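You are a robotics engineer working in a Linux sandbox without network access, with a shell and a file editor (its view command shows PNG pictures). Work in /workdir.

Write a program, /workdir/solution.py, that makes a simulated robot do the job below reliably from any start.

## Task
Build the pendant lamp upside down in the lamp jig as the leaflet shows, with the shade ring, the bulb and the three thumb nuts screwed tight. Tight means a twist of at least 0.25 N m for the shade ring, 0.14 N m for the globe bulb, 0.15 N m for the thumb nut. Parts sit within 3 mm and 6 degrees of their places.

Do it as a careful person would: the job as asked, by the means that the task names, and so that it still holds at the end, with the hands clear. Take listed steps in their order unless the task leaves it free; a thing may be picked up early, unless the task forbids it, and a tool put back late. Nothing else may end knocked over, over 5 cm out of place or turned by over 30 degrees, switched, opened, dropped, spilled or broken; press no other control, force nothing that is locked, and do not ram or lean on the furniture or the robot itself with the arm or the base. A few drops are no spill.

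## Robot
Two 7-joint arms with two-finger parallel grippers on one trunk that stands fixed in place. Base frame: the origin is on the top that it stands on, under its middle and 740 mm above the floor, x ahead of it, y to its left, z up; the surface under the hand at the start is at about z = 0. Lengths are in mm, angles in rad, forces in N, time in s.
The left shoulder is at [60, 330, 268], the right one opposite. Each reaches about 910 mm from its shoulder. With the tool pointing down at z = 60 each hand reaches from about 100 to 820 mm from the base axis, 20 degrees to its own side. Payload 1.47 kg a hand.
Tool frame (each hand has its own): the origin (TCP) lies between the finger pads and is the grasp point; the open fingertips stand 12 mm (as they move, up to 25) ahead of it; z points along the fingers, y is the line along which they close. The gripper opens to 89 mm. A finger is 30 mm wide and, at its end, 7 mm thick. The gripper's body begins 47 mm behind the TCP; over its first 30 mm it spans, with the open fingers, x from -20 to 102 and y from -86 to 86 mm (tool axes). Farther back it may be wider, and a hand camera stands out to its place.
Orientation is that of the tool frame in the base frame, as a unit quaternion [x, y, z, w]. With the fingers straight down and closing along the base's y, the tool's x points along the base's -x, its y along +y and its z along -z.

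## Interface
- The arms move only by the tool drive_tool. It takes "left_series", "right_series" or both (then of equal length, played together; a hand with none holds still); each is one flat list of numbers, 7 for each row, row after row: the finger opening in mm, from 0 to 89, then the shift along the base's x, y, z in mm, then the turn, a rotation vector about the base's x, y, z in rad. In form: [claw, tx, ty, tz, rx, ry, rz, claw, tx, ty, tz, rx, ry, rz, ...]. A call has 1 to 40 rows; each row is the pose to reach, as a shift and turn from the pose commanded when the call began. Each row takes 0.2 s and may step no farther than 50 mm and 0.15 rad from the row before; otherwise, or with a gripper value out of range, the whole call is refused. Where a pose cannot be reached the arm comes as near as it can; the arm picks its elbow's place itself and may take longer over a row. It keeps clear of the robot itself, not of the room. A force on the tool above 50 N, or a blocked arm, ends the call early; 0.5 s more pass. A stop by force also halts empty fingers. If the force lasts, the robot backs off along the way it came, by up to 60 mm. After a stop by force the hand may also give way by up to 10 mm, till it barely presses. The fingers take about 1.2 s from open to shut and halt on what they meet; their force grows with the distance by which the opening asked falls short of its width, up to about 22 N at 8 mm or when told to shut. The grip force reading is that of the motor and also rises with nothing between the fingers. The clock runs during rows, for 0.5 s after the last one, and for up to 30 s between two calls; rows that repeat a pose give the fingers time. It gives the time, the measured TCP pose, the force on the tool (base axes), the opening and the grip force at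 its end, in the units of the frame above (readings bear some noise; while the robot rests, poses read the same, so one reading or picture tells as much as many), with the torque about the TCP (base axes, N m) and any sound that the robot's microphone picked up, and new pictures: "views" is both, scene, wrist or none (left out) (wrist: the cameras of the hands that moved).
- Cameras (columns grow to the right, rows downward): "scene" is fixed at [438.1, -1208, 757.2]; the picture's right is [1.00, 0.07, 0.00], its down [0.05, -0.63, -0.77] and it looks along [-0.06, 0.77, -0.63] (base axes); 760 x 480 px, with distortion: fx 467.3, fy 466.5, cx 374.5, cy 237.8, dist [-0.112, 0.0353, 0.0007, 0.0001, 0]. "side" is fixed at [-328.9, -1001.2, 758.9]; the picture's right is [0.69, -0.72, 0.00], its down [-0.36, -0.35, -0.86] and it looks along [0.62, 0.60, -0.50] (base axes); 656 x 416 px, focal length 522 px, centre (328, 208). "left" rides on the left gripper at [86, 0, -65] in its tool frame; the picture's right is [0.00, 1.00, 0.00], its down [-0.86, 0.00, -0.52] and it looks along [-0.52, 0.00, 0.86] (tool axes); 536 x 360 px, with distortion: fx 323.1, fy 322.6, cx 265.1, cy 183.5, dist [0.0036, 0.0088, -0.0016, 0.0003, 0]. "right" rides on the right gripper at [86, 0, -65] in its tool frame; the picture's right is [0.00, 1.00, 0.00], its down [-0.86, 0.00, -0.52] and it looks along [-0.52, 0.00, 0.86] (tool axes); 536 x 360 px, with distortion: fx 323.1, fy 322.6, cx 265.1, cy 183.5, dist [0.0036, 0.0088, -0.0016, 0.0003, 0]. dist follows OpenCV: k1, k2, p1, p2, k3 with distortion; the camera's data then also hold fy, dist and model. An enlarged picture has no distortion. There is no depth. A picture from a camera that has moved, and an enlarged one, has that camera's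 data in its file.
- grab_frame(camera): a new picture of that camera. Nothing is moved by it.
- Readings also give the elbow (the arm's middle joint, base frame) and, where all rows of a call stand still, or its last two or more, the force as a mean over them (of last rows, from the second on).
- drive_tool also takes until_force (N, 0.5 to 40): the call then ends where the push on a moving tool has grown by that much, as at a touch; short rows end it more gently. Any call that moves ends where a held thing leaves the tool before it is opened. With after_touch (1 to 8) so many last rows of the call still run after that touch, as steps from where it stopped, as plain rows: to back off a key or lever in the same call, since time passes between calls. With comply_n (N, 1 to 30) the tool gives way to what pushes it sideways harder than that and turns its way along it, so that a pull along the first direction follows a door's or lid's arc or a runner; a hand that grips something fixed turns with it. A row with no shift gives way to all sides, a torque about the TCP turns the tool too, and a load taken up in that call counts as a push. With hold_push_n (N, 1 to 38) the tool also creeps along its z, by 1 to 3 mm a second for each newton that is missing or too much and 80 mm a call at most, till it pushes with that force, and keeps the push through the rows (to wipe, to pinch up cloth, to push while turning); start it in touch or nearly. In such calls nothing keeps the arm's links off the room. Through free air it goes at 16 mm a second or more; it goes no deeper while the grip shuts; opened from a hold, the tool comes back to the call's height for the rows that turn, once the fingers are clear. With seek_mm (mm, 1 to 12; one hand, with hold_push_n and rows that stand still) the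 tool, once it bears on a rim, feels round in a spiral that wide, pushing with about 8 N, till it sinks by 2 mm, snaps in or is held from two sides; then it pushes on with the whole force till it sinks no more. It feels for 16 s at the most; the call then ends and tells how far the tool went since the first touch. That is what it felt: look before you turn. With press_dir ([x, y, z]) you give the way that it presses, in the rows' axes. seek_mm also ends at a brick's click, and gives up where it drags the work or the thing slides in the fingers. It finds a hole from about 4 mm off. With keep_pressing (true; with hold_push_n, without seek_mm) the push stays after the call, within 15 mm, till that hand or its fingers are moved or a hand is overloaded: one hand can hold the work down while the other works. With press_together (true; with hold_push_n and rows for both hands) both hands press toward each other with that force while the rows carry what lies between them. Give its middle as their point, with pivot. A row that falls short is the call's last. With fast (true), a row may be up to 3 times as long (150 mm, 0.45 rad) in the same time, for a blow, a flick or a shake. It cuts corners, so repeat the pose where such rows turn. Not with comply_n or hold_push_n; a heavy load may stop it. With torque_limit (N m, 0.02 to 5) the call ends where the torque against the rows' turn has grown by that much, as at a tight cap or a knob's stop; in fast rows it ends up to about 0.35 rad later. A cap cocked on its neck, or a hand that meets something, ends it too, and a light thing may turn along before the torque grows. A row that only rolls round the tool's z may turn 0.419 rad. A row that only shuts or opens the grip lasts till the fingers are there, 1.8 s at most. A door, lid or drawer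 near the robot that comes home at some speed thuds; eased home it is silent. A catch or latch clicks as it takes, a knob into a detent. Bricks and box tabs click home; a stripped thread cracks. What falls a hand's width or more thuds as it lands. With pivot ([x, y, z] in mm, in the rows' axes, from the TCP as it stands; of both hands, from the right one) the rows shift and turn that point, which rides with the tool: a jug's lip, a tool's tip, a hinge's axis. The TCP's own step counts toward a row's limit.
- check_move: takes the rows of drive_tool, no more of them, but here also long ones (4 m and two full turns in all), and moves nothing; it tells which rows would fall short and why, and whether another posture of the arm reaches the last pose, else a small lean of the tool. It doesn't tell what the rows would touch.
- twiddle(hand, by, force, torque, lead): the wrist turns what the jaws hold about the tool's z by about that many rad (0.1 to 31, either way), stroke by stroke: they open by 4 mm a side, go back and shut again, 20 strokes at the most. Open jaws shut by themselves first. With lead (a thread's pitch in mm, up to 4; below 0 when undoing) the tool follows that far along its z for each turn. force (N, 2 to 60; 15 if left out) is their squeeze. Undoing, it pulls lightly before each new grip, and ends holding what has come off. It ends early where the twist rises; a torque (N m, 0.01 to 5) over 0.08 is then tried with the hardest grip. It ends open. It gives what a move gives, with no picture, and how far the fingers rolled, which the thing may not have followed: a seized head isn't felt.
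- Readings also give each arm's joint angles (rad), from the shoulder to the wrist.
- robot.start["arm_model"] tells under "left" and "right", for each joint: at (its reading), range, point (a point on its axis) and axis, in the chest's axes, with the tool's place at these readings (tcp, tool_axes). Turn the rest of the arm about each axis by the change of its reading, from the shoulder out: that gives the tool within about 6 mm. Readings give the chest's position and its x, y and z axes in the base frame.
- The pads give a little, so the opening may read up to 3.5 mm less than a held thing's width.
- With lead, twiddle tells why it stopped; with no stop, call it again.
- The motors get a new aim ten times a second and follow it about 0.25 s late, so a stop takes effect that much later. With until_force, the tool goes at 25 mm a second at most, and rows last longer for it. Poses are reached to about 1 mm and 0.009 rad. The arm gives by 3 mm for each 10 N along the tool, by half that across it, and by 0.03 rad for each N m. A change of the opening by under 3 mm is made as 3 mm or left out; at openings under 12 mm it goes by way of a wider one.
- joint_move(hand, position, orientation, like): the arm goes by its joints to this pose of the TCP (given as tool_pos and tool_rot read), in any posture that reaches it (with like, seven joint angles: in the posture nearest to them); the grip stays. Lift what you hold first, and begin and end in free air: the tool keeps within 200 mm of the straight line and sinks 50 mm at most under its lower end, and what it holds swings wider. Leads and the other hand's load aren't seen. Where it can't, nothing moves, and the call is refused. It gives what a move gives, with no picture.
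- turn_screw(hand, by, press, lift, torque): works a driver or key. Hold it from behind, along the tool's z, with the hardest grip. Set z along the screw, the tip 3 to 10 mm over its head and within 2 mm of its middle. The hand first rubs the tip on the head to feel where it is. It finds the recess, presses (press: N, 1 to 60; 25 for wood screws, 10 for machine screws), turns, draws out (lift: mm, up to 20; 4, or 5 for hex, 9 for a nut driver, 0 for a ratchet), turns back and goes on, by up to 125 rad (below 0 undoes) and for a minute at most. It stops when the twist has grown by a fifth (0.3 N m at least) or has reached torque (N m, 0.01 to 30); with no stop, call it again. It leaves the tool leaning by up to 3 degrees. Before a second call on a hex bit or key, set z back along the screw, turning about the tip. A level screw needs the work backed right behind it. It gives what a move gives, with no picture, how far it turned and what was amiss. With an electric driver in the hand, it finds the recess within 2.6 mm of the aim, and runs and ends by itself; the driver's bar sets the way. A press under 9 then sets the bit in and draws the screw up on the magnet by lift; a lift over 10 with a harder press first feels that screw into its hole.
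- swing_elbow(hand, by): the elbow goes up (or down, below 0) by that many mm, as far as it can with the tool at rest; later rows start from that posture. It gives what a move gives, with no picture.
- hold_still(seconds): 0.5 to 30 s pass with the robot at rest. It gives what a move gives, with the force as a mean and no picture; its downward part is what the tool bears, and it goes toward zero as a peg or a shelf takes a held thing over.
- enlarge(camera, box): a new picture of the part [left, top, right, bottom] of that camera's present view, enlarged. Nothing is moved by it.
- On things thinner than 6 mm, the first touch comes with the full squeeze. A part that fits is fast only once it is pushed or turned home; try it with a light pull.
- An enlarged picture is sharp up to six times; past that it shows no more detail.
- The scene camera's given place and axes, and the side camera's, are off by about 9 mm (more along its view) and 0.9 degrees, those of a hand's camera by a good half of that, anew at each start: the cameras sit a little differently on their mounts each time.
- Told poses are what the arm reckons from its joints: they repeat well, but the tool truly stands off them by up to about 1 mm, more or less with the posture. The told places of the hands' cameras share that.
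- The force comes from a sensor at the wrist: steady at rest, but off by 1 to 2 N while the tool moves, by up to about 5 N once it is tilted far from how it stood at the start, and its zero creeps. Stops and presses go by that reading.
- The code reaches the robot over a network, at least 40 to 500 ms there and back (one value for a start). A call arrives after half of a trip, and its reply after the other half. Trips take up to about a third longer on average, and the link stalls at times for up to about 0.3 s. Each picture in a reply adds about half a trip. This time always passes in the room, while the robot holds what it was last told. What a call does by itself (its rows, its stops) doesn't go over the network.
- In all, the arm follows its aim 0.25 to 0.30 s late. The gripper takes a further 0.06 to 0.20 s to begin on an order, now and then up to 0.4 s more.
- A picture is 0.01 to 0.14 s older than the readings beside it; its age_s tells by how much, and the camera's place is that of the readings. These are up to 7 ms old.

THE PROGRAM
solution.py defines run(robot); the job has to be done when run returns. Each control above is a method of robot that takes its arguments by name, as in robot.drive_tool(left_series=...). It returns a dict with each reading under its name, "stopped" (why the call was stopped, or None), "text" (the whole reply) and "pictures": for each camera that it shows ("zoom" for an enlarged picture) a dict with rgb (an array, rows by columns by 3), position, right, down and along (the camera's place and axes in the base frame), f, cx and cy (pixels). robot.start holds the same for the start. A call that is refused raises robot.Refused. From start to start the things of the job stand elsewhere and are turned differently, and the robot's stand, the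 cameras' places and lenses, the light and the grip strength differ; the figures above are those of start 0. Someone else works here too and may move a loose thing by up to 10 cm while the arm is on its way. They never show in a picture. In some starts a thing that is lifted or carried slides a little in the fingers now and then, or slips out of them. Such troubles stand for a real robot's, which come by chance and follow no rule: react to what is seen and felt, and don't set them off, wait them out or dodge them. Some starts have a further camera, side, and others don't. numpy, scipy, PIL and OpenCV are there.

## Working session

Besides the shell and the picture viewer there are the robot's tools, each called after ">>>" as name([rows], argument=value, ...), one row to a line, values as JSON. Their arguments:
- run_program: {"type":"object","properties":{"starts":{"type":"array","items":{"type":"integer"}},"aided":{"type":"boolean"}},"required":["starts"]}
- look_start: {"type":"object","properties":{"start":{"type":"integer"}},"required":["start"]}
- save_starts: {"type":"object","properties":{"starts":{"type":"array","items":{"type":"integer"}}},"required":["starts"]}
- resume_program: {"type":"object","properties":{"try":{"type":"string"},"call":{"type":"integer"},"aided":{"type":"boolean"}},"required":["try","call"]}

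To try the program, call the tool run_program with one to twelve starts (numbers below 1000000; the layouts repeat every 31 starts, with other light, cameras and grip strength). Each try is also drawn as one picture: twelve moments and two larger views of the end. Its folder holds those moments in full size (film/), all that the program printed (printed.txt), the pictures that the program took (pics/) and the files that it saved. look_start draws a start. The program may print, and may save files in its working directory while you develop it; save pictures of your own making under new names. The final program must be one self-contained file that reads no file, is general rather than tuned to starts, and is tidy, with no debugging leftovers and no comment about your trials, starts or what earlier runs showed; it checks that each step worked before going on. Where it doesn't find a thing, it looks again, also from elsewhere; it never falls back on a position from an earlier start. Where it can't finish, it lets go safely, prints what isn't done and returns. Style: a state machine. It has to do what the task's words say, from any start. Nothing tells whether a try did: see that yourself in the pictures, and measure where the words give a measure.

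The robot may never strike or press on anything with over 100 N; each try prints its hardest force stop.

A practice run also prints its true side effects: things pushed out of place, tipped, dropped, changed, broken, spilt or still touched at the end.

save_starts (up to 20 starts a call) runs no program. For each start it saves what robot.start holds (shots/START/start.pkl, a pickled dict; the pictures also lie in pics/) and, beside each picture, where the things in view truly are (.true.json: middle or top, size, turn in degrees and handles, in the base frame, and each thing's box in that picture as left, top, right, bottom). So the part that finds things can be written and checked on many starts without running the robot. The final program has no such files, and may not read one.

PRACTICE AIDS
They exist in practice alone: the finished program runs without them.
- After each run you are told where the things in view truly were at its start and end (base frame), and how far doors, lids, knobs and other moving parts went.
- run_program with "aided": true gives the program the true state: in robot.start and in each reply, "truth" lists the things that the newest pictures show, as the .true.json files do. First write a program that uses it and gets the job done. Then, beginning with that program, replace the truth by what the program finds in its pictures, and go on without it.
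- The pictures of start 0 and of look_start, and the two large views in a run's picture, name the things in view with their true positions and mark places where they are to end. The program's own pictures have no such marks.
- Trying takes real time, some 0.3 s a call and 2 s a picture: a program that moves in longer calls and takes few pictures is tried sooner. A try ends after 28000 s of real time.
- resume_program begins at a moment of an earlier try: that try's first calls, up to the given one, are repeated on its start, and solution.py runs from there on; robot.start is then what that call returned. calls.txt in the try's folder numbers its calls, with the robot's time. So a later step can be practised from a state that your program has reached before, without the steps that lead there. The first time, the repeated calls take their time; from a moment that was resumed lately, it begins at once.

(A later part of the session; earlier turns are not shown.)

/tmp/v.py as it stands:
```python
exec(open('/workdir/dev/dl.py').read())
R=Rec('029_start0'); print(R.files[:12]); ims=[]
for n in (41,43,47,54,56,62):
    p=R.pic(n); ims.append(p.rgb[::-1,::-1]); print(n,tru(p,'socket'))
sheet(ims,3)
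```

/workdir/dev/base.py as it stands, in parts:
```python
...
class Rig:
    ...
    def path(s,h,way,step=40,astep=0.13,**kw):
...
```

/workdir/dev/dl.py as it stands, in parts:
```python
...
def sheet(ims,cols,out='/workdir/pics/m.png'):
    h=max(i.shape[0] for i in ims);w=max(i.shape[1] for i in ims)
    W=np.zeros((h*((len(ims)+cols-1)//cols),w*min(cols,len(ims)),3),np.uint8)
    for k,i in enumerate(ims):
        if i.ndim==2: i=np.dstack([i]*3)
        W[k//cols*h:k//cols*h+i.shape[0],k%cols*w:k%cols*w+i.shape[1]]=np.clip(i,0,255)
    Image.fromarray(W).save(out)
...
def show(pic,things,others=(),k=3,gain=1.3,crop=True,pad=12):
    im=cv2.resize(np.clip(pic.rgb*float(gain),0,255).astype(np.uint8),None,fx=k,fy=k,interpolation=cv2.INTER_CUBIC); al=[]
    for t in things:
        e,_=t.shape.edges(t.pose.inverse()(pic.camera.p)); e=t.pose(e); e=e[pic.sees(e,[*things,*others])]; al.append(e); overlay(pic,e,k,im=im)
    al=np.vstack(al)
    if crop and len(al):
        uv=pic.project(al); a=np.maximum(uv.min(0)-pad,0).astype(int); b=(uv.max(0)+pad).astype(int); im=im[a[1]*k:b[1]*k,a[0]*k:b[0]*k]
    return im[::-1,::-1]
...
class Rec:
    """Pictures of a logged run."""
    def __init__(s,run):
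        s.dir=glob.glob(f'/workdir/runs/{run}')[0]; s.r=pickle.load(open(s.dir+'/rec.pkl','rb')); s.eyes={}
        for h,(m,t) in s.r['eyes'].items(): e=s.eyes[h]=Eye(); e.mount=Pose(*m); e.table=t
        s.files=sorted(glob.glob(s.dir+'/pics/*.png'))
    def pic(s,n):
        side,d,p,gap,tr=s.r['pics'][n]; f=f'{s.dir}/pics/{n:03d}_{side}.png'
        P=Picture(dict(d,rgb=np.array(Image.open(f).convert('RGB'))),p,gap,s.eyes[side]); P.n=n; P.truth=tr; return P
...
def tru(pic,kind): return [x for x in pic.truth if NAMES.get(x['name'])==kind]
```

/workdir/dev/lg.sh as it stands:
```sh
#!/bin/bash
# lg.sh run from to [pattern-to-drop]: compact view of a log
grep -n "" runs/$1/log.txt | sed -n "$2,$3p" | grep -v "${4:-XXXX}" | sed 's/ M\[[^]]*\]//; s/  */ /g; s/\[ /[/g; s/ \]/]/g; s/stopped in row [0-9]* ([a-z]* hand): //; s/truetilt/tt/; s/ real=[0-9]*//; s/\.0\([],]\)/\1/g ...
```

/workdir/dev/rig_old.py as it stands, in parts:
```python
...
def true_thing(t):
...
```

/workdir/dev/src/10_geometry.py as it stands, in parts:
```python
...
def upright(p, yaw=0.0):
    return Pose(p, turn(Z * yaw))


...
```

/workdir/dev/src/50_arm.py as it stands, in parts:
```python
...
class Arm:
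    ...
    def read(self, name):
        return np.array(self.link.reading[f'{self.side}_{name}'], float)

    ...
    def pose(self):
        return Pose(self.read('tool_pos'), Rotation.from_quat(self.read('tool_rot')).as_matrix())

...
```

```bash
cd /workdir; python3 - <<'E'
s=open('dev/dl.py').read()
s=s.replace("s.files=sorted(glob.glob(s.dir+'/pics/*.png'))","s.files=dict(zip(s.r['pics'],[f for f in sorted(glob.glob(s.dir+'/pics/*.png'),key=lambda f:int(os.path.basename(f).split('_')[0])) if '/000_' not in f]))")
s=s.replace("f=f'{s.dir}/pics/{n:03d}_{side}.png'","f=s.files[n]")
open('dev/dl.py','w').write(s)
E
sed -i 's/print(R.files\[:12\]); //' /tmp/v.py; python3 /tmp/v.py
```

```text
41 [{'name': 'lamp socket', 'centre': [387.0, -407.0, 51.0], 'size': [48.0, 48.0, 102.0], 'yaw': -43.0, 'tilt': 0, 'foot_top_z': [0.0, 102.0]}]
43 [{'name': 'lamp socket', 'centre': [387.0, -407.0, 51.0], 'size': [48.0, 48.0, 102.0], 'yaw': -43.0, 'tilt': 0, 'foot_top_z': [0.0, 102.0]}]
47 [{'name': 'lamp socket', 'centre': [387.0, -407.0, 51.0], 'size': [48.0, 48.0, 102.0], 'yaw': -43.0, 'tilt': 0, 'foot_top_z': [0.0, 102.0]}]
54 [{'name': 'lamp socket', 'centre': [406.0, -131.0, 148.0], 'size': [48.0, 48.0, 102.0], 'yaw': 7.0, 'tilt': 0, 'foot_top_z': [97.0, 200.0]}]
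56 [{'name': 'lamp socket', 'centre': [405.0, -130.0, 121.0], 'size': [48.0, 48.0, 102.0], 'yaw': 13.0, 'tilt': 1, 'foot_top_z': [69.0, 172.0]}]
62 [{'name': 'lamp socket', 'centre': [405.0, -130.0, 96.0], 'size': [48.0, 48.0, 102.0], 'yaw': 13.0, 'tilt': 1, 'foot_top_z': [45.0, 148.0]}]
```

View /workdir/pics/m.png

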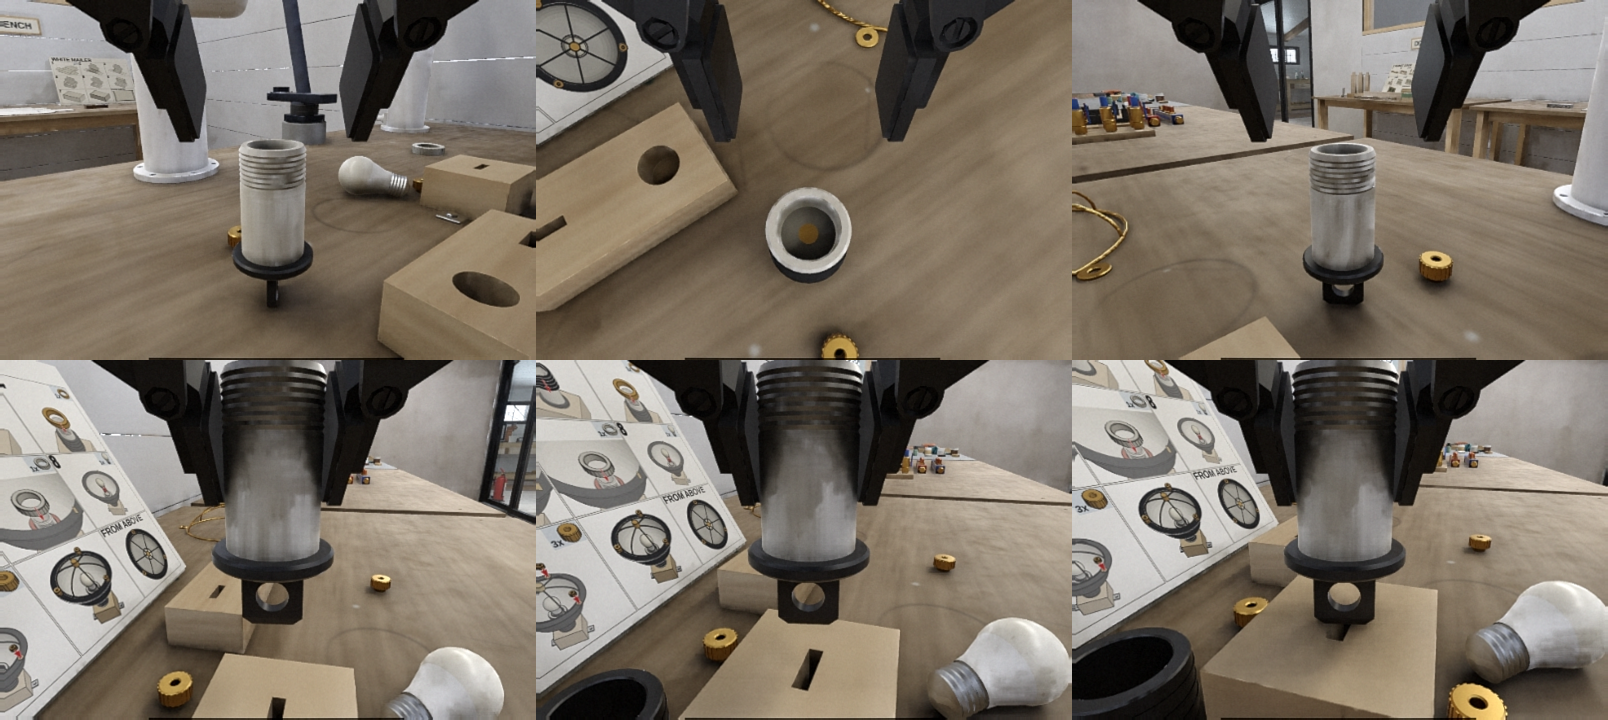

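```bash
cd /workdir; cat > /tmp/v.py <<'E'
exec(open('/workdir/dev/dl.py').read())
R=Rec('029_start0'); R2=Rec('029_start2'); ims=[]
for r,n,k in ((R,41,4),(R,47,4),(R,43,4),(R,56,2),(R2,66,4),(R2,124,4)):
    p=r.pic(n); t=true_thing(tru(p,'socket')[0]); t.pose=upright(t.pose.p,np.radians(tru(p,'socket')[0]['yaw'])); ims.append(show(p,[t],k=k,gain=1.6))
sheet(ims,3)
E
python3 /tmp/v.py
```

```text
(no output)
```

View /workdir/pics/m.png

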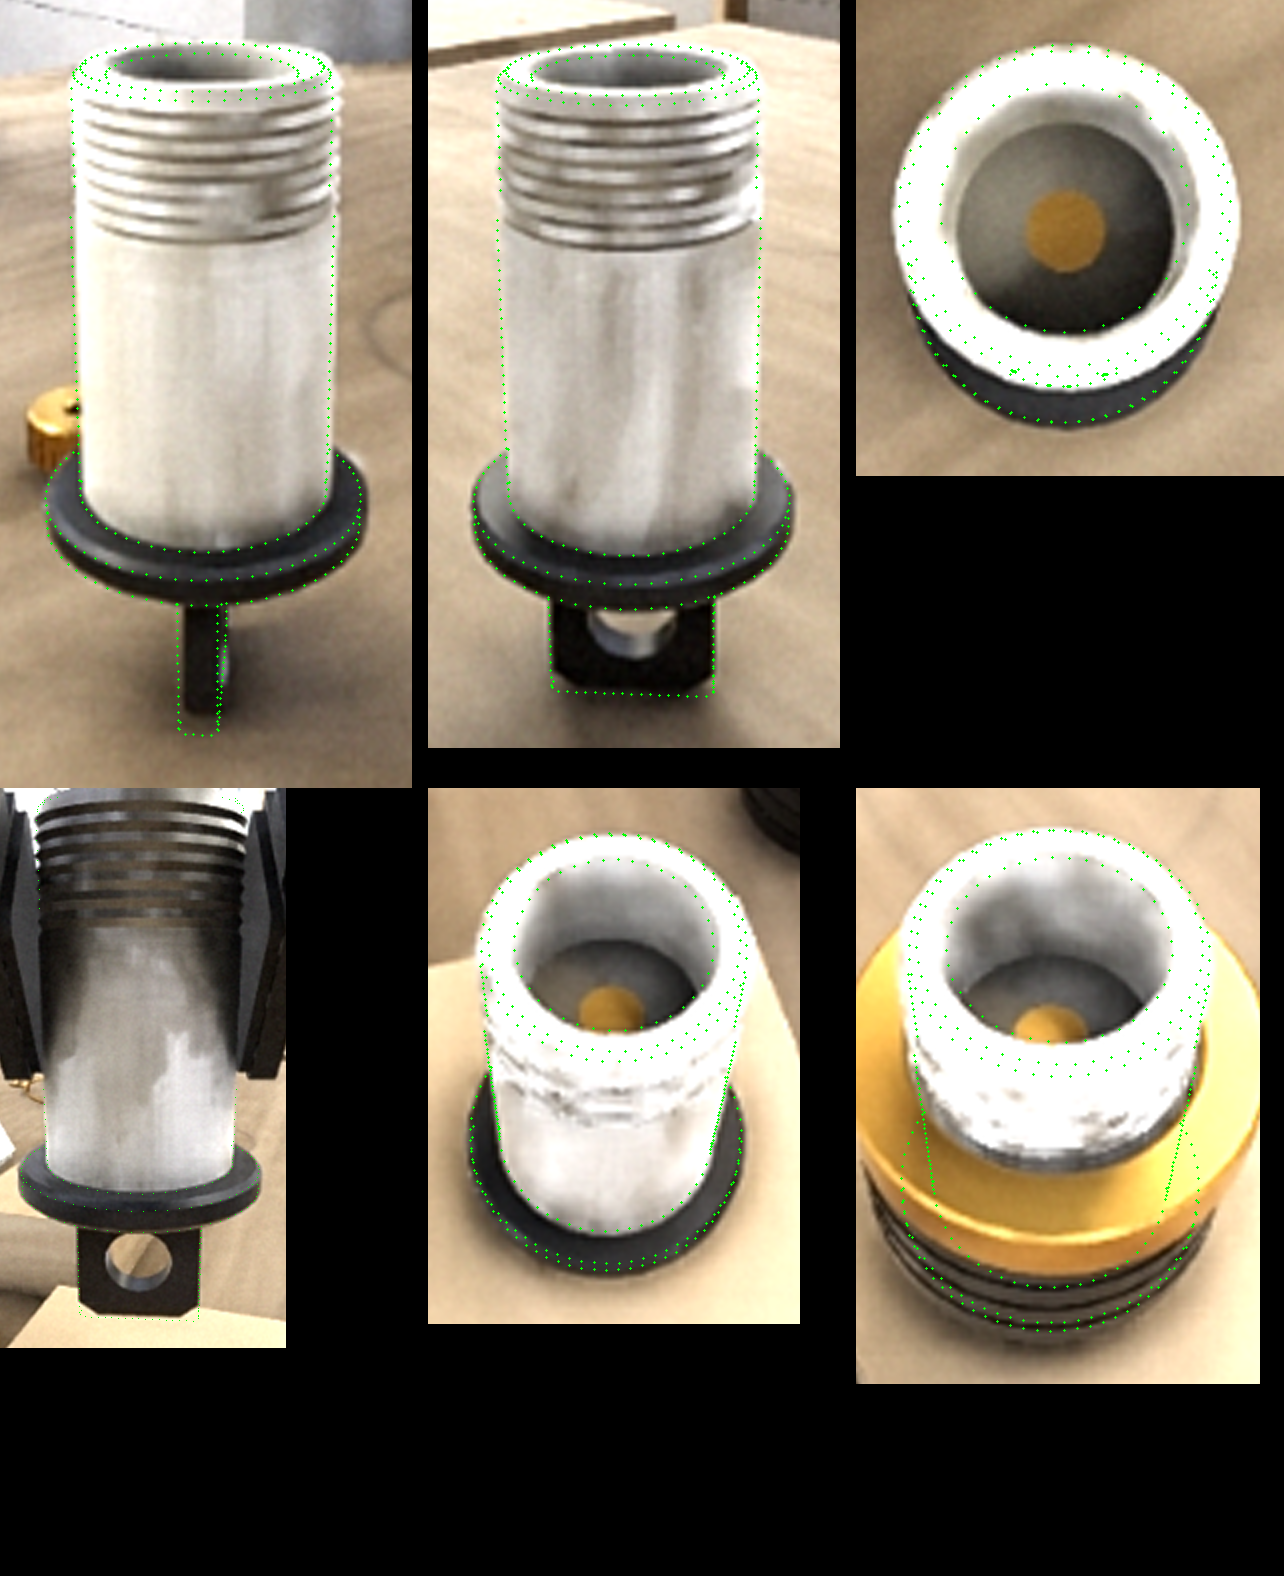

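```bash
cd /workdir; grep -n "^[A-Z>]\|sight\|tab\|height" runs/029_start0/log.txt | sed -n '20,200p' | sed 's/  */ /g; s/ real=[0-9]*//; s/truetilt/tt/' | cut -c1-170
```

```text
106:ALIGN t=160.6 
113:INSERT t=163.0 
160:>> INSERT: the socket does not go on
161:RECOVER t=201.0 
163:ALIGN t=202.6 
170:INSERT t=205.0 
218:>> INSERT: the socket does not go on
219:RECOVER t=244.2 
221:SET_ASIDE t=245.9 
230: sight@193 60 [(0.18, 336), (0.18, 323), (0.23, 371)] moved [0. 0. 0.] socket [200. -57.1 0. ] tilt 0.0 ERR [-34. 80.9 27. ] tt 95 FAILED
231:>> Looking for the socket.
232:SEARCH t=259.4 
239: sight@203 40 [(0.59, 915)] moved [ 0.5 -0.9 -0. ] sleeve [493.1 -91.9 -1.2] tilt 0.0 ERR [ 1.1 0.1 -1.2] tt 0 
240: sight@203 40 [(0.66, 694)] moved [ 0.9 -0.1 1.1] collar [ 132.6 -181.2 -1. ] tilt 0.0 ERR [ 0.6 0.8 -1. ] tt 0 
241: sight@203 40 [(0.57, 980)] moved [0.5 0.7 0. ] washer [384.5 -11.1 12.8] tilt 0.0 ERR [ 0.5 -0.1 -2.2] tt 0 
242: sight@203 40 [(0.57, 1027)] moved [0.2 1. 0.4] ring [241.1 95.6 0. ] tilt 0.0 ERR [0.1 0.6 0. ] tt 0 
243: sight@203 40 [(0.56, 464)] moved [ 0. -0.9 -0.2] bulb [ 344.3 -164.2 10.1] tilt 78.7 ERR [-0.1 -1.3 -1.7] tt 79 
244: sight@203 40 [(0.59, 363)] moved [ 0.2 -0.7 0.3] nut [ 346. -131.4 -0.4] tilt 0.0 ERR [ 1. -0.4 -0.4] tt 0 
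245: sight@203 40 [(0.59, 284)] moved [-0.4 -0.6 1. ] nut [ 482.8 -175.9 -0.2] tilt 0.0 ERR [-0.2 0.1 -0.2] tt 0 
246: tab socket [214.3 -91.8 26. ] tilt 94.2 ERR [-0.3 -0.8 -1.6] tt 95
248:PLAN t=275.6 
249:APPROACH t=275.6 right socket spot=None
252: sight@206 40 [(0.5, 324)] moved [0. 0.3 2.4] socket [214.3 -91.5 28.8] tilt 94.6 ERR [-0.2 -0.5 0.8] tt 95 
253: tab socket [214.3 -91.5 28.8] tilt 94.6 ERR [-0.2 -0.5 0.8] tt 95
254:GRIP t=296.6 
260:ALIGN t=307.3 
268:INSERT t=313.6 
318:>> INSERT: the socket does not go on
319:RECOVER t=352.4 
321:ALIGN t=354.0 
328:INSERT t=356.6 
362: height socket 16.4
363:CHECK t=387.5 
367:>> The socket stands too high.
368: height socket 18.4
369:PLAN t=389.5 
370:APPROACH t=389.5 right socket spot=None
373: tab socket [ 404.3 -127.7 19.9] tilt 0.4 ERR [-0.9 1.5 4.9] yawerr 30 tt 0
374:GRIP t=401.9 
380:ALIGN t=411.4 
388:INSERT t=415.0 
406: height socket 14.4
407:CHECK t=434.4 
411: height socket 17.3
412:PLAN t=436.1 
413:APPROACH t=436.1 right sleeve spot=None
416: sight@327 40 [(0.55, 355)] moved [-0.6 0.2 2.3] sleeve [492.5 -91.7 1. ] tilt 0.0 ERR [0.5 0.3 1. ] tt 0 
417:GRIP t=450.6 
423:ALIGN t=460.1 
431:INSERT t=464.4 
444: height sleeve 33.9
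445:CHECK t=485.3 
448: height sleeve 34.6
449:PLAN t=485.3 
450:APPROACH t=485.3 left collar spot=None
454: sight@353 40 [(0.58, 343)] moved [-0.7 -0.2 0.8] collar [ 131.9 -181.3 -0.2] tilt 0.0 ERR [-0.1 0.7 -0.2] tt 0 
455:GRIP t=505.2 
461:ALIGN t=514.7 
468:INSERT t=518.1 
477: height collar 67.2
478:CHECK t=531.9 
482: height collar 64.2
483:PLAN t=533.2 
484:APPROACH t=533.2 left washer spot=[360. 122.9 0. ]
488: sight@375 40 [(0.56, 325)] moved [-1. -0.8 2.1] washer [383.5 -11.9 14.9] tilt 0.0 ERR [-0.5 -0.9 -0.1] tt 0 
489:GRIP t=540.3 
495:SET_ASIDE t=550.3 
504: sight@389 60 [(0.56, 326)] moved [ 1.4 -0.3 -0.1] washer [361.4 122.6 -0.1] tilt 0.0 ERR [ 0.4 -0.4 -0.1] tt 0 
505:PLAN t=563.1 
506:APPROACH t=563.1 left bulb spot=[ 178.7 -200.5 11.6]
511: sight@394 40 [(0.71, 158)] moved [-2.5 -0.7 5.6] bulb [ 341. -165.1 12.6] tilt 74.6 ERR [-2.7 -2. 3.7] tt 79 
512:GRIP t=571.4 
518:SET_ASIDE t=580.8 
529: sight@410 60 [(0.65, 165)] moved [ 0.4 -2.7 4.7] bulb [ 180.1 -202.4 13.1] tilt 74.7 ERR [-0.6 3.1 4.2] tt 79 
530:PLAN t=599.7 
531:APPROACH t=599.7 left nut spot=[200. -37.1 0. ]
534: sight@413 40 [(0.58, 147)] moved [-2. 0.1 1.3] nut [ 343.9 -131.2 0.9] tilt 0.0 ERR [-1.1 -0.2 0.9] tt 0 
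535:GRIP t=614.8 
541:SET_ASIDE t=624.8 
552: sight@429 60 [(0.59, 147)] moved [-0. 0.7 0.8] nut [200. -36.4 0.8] tilt 0.0 ERR [-1. -0.4 0.8] tt 0 
553:PLAN t=639.8 
554:APPROACH t=639.8 left nut spot=[460. 82.9 0. ]
559: sight@434 40 [(0.6, 147)] moved [-0.6 -0.2 0.6] nut [ 482.3 -176.1 0.4] tilt 0.0 ERR [-0.7 -0.1 0.4] tt 0 
560:GRIP t=654.2 
566:SET_ASIDE t=663.8 
577: sight@450 60 [(0.59, 147)] moved [-0.1 -0.4 0.5] nut [459.9 82.6 0.5] tilt 0.0 ERR [-0.1 -0.4 0.5] tt 0 
578:PLAN t=680.4 
579:APPROACH t=680.4 left shade spot=None
582: sight@453 40 [(0.68, 256)] moved [-0.1 -0.2 -1.1] shade [529.2 261.6 -1.5] tilt 0.0 ERR [-0.8 0.6 -1.5] yawerr -1 tt 0 
583:GRIP t=687.4 
589:ALIGN t=698.0 
594:INSERT t=701.4 
605: height shade 78.3
606:CHECK t=719.2 
610: height shade 74.2
611:PLAN t=721.0 
612:APPROACH t=721.0 left washer spot=None
616: sight@478 40 [(0.55, 326)] moved [-0.3 -0.1 -0.4] washer [361.1 122.5 -0.5] tilt 0.0 ERR [ 0.1 -0.5 -0.5] tt 0 
617:GRIP t=726.7 
623:ALIGN t=736.9 
632:INSERT t=743.1 
680:>> INSERT: the washer does not go on
681:RECOVER t=787.9 
683:ALIGN t=789.6 
691:INSERT t=793.3 
728: height washer 85.5
729:CHECK t=829.9 
733: height washer 82.5
734:PLAN t=831.6 
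735:APPROACH t=831.6 left ring spot=None
739: sight@572 40 [(0.5, 338)] moved [-0.2 0.2 1. ] ring [241. 95.8 1.1] tilt 0.0 ERR [-0. 0.8 1.1] tt 0 
740:GRIP t=836.8 
746:ALIGN t=846.9 
754:INSERT t=852.1 
764: height ring 94.2
765:CHECK t=864.3 
768: height ring 100.7
769:SCREW t=864.3 
781:CHECK t=884.0 
787: height ring 82.6
788:SCREW t=887.8 
800:CHECK t=934.7 
809:>> Looking for the ring.
810:SEARCH t=943.1 
818:PLAN t=957.3 
819:FINISH t=957.3 
821:>> Not done: ring, bulb, guard, nut, nut, nut.
```

```bash
cd /workdir; dev/lg.sh 029_start0 221 231; dev/lg.sh 029_start0 249 290 " drive "; echo ...; dev/lg.sh 029_start0 715 810 | cut -c1-260
```

```text
221:SET_ASIDE t=245.9 
222: #185 247.9 joint r p[196.9,-50.4,135.1] F[-0.2,-0.7,-1.3] g38.1 
223: fit54@186 (0.42, 214) 0.43 moved [-0.3 0.3 0.1] socket [199.6 -56.7 55.2] tilt 0.4 ERR [-0.3 1. 1.2] yawerr 85 tt 2 
224: #187 249.1 drive r p[196.6,-49.8,113.1] F[-0.2,-0.5,-1.1] g38.1 
225: #188 252.3 driveF r p[196.9,-50.3,95.3] F[0,-0.4,-1.4] g38.1 
226: #189 255.4 driveF r p[197,-50.6,80.8] F[0.4,-0.7,0.3] g38.1 TOUCH
227: #190 256.5 driveF r p[197,-50.6,80.8] F[0.2,-0.8,0.3] g38.1 TOUCH
228: #191 258.0 drive r p[197,-50.6,80.8] F[0.3,-0.4,-0.1] g50.3 
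229: #192 259.4 drive r p[173.1,-3.3,140.7] F[0.1,-0.7,-0.3] g50.3 
230: sight@193 60 [(0.18, 336), (0.18, 323), (0.23, 371)] moved [0. 0. 0.] socket [200. -57.1 0.] tilt 0.0 ERR [-34. 80.9 27.] tt 95 FAILED
231:>> Looking for the socket.
249:APPROACH t=275.6 right socket spot=None
251: #205 296.6 joint r p[259.3,-201.4,89.1] F[0.1,0.2,-0.3] g55.9 
252: sight@206 40 [(0.5, 324)] moved [0. 0.3 2.4] socket [214.3 -91.5 28.8] tilt 94.6 ERR [-0.2 -0.5 0.8] tt 95 
253: tab socket [214.3 -91.5 28.8] tilt 94.6 ERR [-0.2 -0.5 0.8] tt 95
254:GRIP t=296.6 
256: #208 302.0 driveF r p[245.4,-165.3,49.1] F[0.3,-0.2,-0.3] g55.9 
257: #209 303.8 driveF r p[239.1,-152.1,32.8] F[0.3,0.3,-0.2] g55.9 
260:ALIGN t=307.3 
262: #213 312.2 joint r p[395.9,-130.2,165.2] F[-0.2,0.5,-1.5] g38.1 
263: fit55@214 (0.57, 173) 0.6 moved [0.8 0.2 0.4] socket [408.4 -129.9 100.7] tilt 2.7 ERR [-1. 0.1 0.7] yawerr -0 tt 0 
264: fit56@214 (0.7, 51) 0.7 moved [-0. 0.1 -0.1] jig [404.9 -129.7 0.5] tilt 0.0 
266: fit57@216 (0.57, 174) 0.61 moved [0.1 0.1 -0.1] socket [405.2 -129.5 70.1] tilt 0.3 ERR [-0.7 0.2 1.1] yawerr 2 tt 3 
267: fit58@216 (0.71, 182) 0.71 moved [0.1 -0. -0.] jig [405. -129.8 0.5] tilt 0.0 
268:INSERT t=313.6 
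272: #220 318.3 driveF r p[396.2,-129.5,110.6] F[0.7,0.2,0] g38.1 TOUCH
273: #221 319.5 driveF r p[396,-129.5,110.6] F[0.4,0.1,0.7] g38.1 TOUCH
274: fit59@222 (0.61, 192) 0.62 moved [-0.2 0.1 -0.1] socket [404.2 -129.9 45.5] tilt 1.3 ERR [-0.7 0.2 0.5] yawerr 4 tt 4 
275: fit60@222 (0.62, 134) 0.62 moved [-1.1 -0.1 0.1] jig [403.9 -129.8 0.9] tilt 0.0 
279: #226 324.2 driveF r p[396.5,-128.7,106.9] F[0.5,-0.1,0.1] g38.1 TOUCH
280: #227 325.5 driveF r p[396.1,-128.7,106.8] F[1,0.2,0.5] g38.1 TOUCH
281: fit61@228 (0.59, 163) 0.6 moved [0.3 -0. -0.] socket [406.7 -129.4 42.] tilt 0.6 ERR [-0.8 0.6 1.] yawerr 5 tt 2 
282: fit62@228 (0, 0) 0.0 moved [0. 0. -0.7] jig [403.9 -129.8 0.9] tilt 0.0 FAILED
286: #232 329.8 driveF r p[393.5,-129.5,107.3] F[0.9,-0.2,-0.1] g38.1 TOUCH
287: #233 331.0 driveF r p[393.3,-129.5,107.2] F[0.4,0,0.5] g38.1 TOUCH
288: fit63@234 (0.6, 162) 0.62 moved [-0.6 0.1 0.1] socket [407.5 -130.8 42.5] tilt 5.0 ERR [0.1 0.6 0.3] yawerr 4 tt 2 
289: fit64@234 (0, 0) 0.0 moved [0. 0. -0.7] jig [403.9 -129.8 0.9] tilt 0.0 FAILED
...
715: #556 818.3 driveF l p[434.1,-106,135.3] F[-1.1,0.4,0.1] g54.0 TOUCH
716: fit150@557 (0.63, 233) 0.63 moved [-0. 0.1 -0.2] washer [442. -102.9 115.1] tilt 0.8 ERR [-0.9 0.1 -0.9] tt 0 
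717: fit151@557 (0.38, 155) 0.38 moved [3.2 2.5 -2.5] socket [444.2 -100.8 25.6] tilt 0.0 ERR [38.2 28.2 10.6] yawerr 0 tt 0 
718: #558 819.6 drive l p[435,-104.2,138.6] F[-1.4,0.7,-0.6] g54.0 
719: #559 820.4 drive l p[436,-105.7,139.9] F[-1.4,1,-0.6] g54.0 
720: #560 821.2 drive l p[434.9,-105.8,140] F[-1.3,0.9,-0.3] g54.0 
721: #561 823.8 driveF l p[435.2,-105.8,130.7] F[-2.5,0.3,0.3] g54.0 TOUCH
722: #562 825.5 driveF l p[436.2,-104.3,128.4] F[-0.8,0.6,0.9] g54.0 TOUCH
723: #563 826.5 driveF l p[435.4,-105.8,127.7] F[-0.9,1.2,3.6] g54.0 
724: fit152@564 (0.64, 224) 0.63 moved [-0.1 0.1 0.2] washer [443.7 -102.3 107.9] tilt 0.9 ERR [-0.4 -0.3 -1.1] tt 1 
725: fit153@564 (0.37, 159) 0.41 moved [2.5 1.5 -3.1] socket [446.8 -99.3 22.5] tilt 0.0 ERR [40.8 29.7 7.5] yawerr 0 tt 1 
726: #565 828.5 drive l p[434.4,-106.2,126.1] F[-1.8,-0.7,0.2] g66.2 
727: #566 829.9 drive l p[397.5,-120.2,194.7] F[-1.4,0.8,-0.5] g66.2 
728: height washer 85.5
729:CHECK t=829.9 
730: #567 831.6 joint l p[443.5,-102.7,202.3] F[-1.3,0.7,-0.6] g66.2 
731: fit154@568 (0.39, 161) 0.4 moved [2.3 7.3 1.2] socket [449.1 -92. 23.7] tilt 0.0 ERR [43.1 37. 8.7] yawerr 0 tt 0 
732: fit155@568 (0.42, 275) 0.6 moved [-1.4 0.1 -2.4] washer [442.3 -102.3 105.5] tilt 17.6 ERR [-0.2 -0.6 -0.6] tt 18 
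733: height washer 82.5
734:PLAN t=831.6 
735:APPROACH t=831.6 left ring spot=None
736: #569 833.6 drive l p[443.6,-102.3,202] F[-1.2,1,-0.9] g74.4 
737: #570 835.8 joint l p[240.8,96.3,177.7] F[-1.5,0.9,-0.3] g74.4 
738: #571 836.8 drive l p[241.4,95,105] F[-1.8,1.1,-0.4] g74.4 
739: sight@572 40 [(0.5, 338)] moved [-0.2 0.2 1.] ring [241. 95.8 1.1] tilt 0.0 ERR [-0. 0.8 1.1] tt 0 
740:GRIP t=836.8 
741: #573 837.9 drive l p[240.8,95.7,94] F[-1.3,0.6,-0.5] g74.4 
742: #574 841.1 driveF l p[241.4,95.8,45.9] F[-1.4,0.9,-0.5] g74.4 
743: #575 842.9 driveF l p[240.4,96.5,24.7] F[-1.7,1.1,-0.5] g74.4 
744: #576 845.1 drive l p[240.6,96.1,25] F[-1.6,1.2,-0.2] g55.9 
745: #577 846.9 drive l p[240.6,95.7,64.8] F[-1.4,0.9,-0.5] g55.9 
746:ALIGN t=846.9 
747: #578 848.6 drive l p[240.7,96.1,199.5] F[-1.4,0.5,-0.5] g55.9 
748: #579 850.6 joint l p[449.7,-92.1,204.2] F[-1.6,0.8,-0.4] g55.9 
749: fit156@580 (0.37, 324) 0.37 moved [-0.1 -0.2 -0.7] ring [449.5 -92.3 179.6] tilt 0.4 ERR [-0.5 -0.3 0.6] tt 0 
750: fit157@580 (0.35, 145) 0.35 moved [1.5 2.5 0.8] socket [450.7 -89.6 24.3] tilt 0.0 ERR [44.6 39.5 9.4] yawerr 0 tt 0 
751: #581 852.1 drive l p[450.5,-88.6,176.8] F[-1.3,1.1,-0.4] g55.9 
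752: fit158@582 (0.41, 323) 0.41 moved [0. 0.2 0.2] ring [450.6 -88.8 152.4] tilt 0.5 ERR [-0.5 0.2 0.4] tt 1 
753: fit159@582 (0.25, 175) 0.25 moved [-0.1 0. 0.5] socket [450.7 -89.6 24.3] tilt 0.0 ERR [44.6 39.5 9.4] yawerr 0 tt 0 FAILED
754:INSERT t=852.1 
755: #583 853.9 drive l p[449.9,-90,155.3] F[-2.7,0.4,-0.4] g55.9 
756: #584 854.7 drive l p[451.2,-89.3,155.3] F[-2.4,0.5,-0.2] g55.9 
757: #585 855.5 drive l p[451,-89.5,154.4] F[-2,0.9,0.3] g55.9 
758: #586 858.7 driveF l p[450.6,-89.1,146.3] F[-1.8,0.4,0.5] g55.9 
759: #587 861.0 driveF l p[451,-88.9,141.3] F[-2.1,0.6,0.8] g55.9 
760: fit160@588 (0.45, 324) 0.44 moved [-0.2 -0.4 -0.4] ring [450.7 -89.7 116.5] tilt 0.6 ERR [-0.3 -0.6 -0.5] tt 0 
761: fit161@588 (0.56, 80) 0.45 moved [3.6 6.3 -0.8] socket [454.3 -83.3 23.] tilt 0.0 ERR [47.3 44.7 6.2] yawerr 0 tt 4 
762: #589 862.9 drive l p[450.7,-89.4,140.9] F[-3.5,-0.4,0.1] g65.5 
763: #590 864.3 drive l p[450.8,-88,220.8] F[-1.3,0.5,-0.3] g65.9 
764: height ring 94.2
765:CHECK t=864.3 
766: fit162@591 (0.39, 132) 0.38 moved [-4.6 -3.4 3.6] socket [450. -86.9 25.3] tilt 0.1 ERR [43.9 42.2 10.6] yawerr 0 tt 0 
767: fit163@591 (0.27, 319) 0.37 moved [-4. 1.6 5.8] ring [446.7 -88.1 122.3] tilt 9.4 ERR [6.8 8.2 12.2] tt 17 
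768: height ring 100.7
769:SCREW t=864.3 
770: #592 866.3 drive l p[451.2,-88.2,220.6] F[-1.1,0.7,-0.4] g77.0 
771: #593 869.6 joint l p[449,-86.5,233.7] F[-1.3,0.7,-0.7] g77.0 
772: #594 870.4 drive l p[449.9,-86.5,203.7] F[-1.3,0.6,-0.5] g77.3 
773: #595 872.3 driveF l p[450.7,-86.6,187.4] F[-0.9,1,0.2] g77.3 TOUCH
774: #596 874.9 driveF l p[447.8,-86.8,151.3] F[-2.2,-0.1,-0.7] g77.0 
775: #597 875.7 drive l p[449.9,-86.7,152.8] F[-1.9,0,-0.7] g77.0 
776: #598 876.5 drive l p[450.1,-86.4,151.8] F[-1.6,0.5,0.1] g77.0 
777: #599 877.3 drive l p[450,-86.6,152] F[-1.8,0.4,-0.6] g77.0 
778: #600 880.3 twidd l p[450,-85.9,153.6] F[-1.8,0.4,0.4] g0.0 fingers rolled: 0.0 / strokes: 0 / stopped: the jaws are shut, and hold nothing
779: #601 882.4 drive l p[449.4,-85.9,152.9] F[-3.3,-0.7,-0.9] g67.7 
780: #602 884.0 drive l p[450.2,-85.1,233.1] F[-1.4,0.6,-0.7] g67.7 
781:CHECK t=884.0 
782: fit164@603 (0.26, 91) 0.37 moved [1.4 -18.1 9.5] socket [452.1 -105.4 30.4] tilt 0.2 ERR [45.9 23.7 16.5] yawerr 1 tt 0 
783: fit165@603 (0.19, 322) 0.19 moved [0. 0. 0.] ring [449.6 -86.7 129.6] tilt 0.2 ERR [7.6 12.4 18.8] tt 17 FAILED
784: #604 887.8 joint l p[449.9,-86.5,233.9] F[-1.1,0.5,-0.7] g67.7 
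785: fit166@605 (0.22, 286) 0.24 moved [-2.6 1.5 14.1] socket [452.1 -105.4 30.4] tilt 0.7 ERR [45.5 23.9 18.7] yawerr 2 tt 0 FAILED
786: fit167@605 (0.26, 666) 0.35 moved [-7.1 -11.6 -21.8] ring [442.5 -98.3 107.9] tilt 1.2 ERR [0.6 0.8 -3.] tt 17 
787: height ring 82.6
788:SCREW t=887.8 
789: #606 890.6 drive l p[449.9,-86.5,233.7] F[-1.2,0.6,-0.8] g88.8 
790: #607 891.8 joint l p[450.1,-104.4,228] F[-1.4,0.8,-0.6] g88.8 
791: #608 893.4 drive l p[450,-105.1,196.9] F[-1.3,0.6,-0.9] g88.8 
792: #609 897.2 driveF l p[450.9,-103.7,152.9] F[-2.2,0.2,-0.6] g88.4 
793: #610 898.5 driveF l p[451.6,-105.5,143.4] F[-2,0.6,0.1] g88.8 
794: #611 899.3 drive l p[450.9,-104.2,142.9] F[-1.8,0.6,0] g88.8 
795: #612 900.1 drive l p[451.1,-104.4,143.1] F[-2.2,0.7,-0.2] g88.4 
796: #613 900.9 drive l p[451.3,-105.5,143.2] F[-2.3,0.8,-0.5] g88.4 
797: #614 931.1 twidd l p[447.7,-104.4,141.8] F[-1.7,-0.3,0.4] g9.6 fingers rolled: 4.887 / strokes: 2 / stopped: the grip shut on nothing
798: #615 933.1 drive l p[447.6,-104.5,141.7] F[-1.5,-0.4,-1] g67.3 
799: #616 934.7 drive l p[446.6,-104,221.4] F[-1.3,0.9,-0.9] g67.7 
800:CHECK t=934.7 
801: fit168@617 (0.15, 155) 0.2 moved [-2.6 1.5 14.1] socket [452.1 -105.4 30.4] tilt 0.7 ERR [45.5 23.9 18.7] yawerr 2 tt 0 FAILED
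802: fit169@617 (0.12, 355) 0.16 moved [0. 0. 0.] ring [451.2 -104.9 122.9] tilt 0.7 ERR [28.1 -27.8 9.4] tt 41 FAILED
803: #618 938.7 joint l p[451.2,-104.4,227.8] F[-1.3,0.8,-0.7] g67.7 
804: fit170@619 (0.13, 311) 0.24 moved [-2.6 1.5 14.1] socket [452.1 -105.4 30.4] tilt 0.7 ERR [45.5 23.9 18.7] yawerr 2 tt 0 FAILED
805: fit171@619 (0.11, 684) 0.11 moved [0. 0. 0.] ring [451.2 -104.9 122.9] tilt 0.7 ERR [28.1 -27.8 9.4] tt 41 FAILED
806: #620 943.1 joint l p[450.9,-104.9,227.5] F[-1.1,0.8,-0.6] g67.7 
807: fit172@621 (0.13, 453) 0.2 moved [-2.6 1.5 14.1] socket [452.1 -105.4 30.4] tilt 0.7 ERR [45.5 23.9 18.7] yawerr 2 tt 0 FAILED
808: fit173@621 (0.11, 1043) 0.11 moved [0. 0. 0.] ring [451.2 -104.9 122.9] tilt 0.7 ERR [28.1 -27.8 9.4] tt 41 FAILED
809:>> Looking for the ring.
810:SEARCH t=943.1 
```

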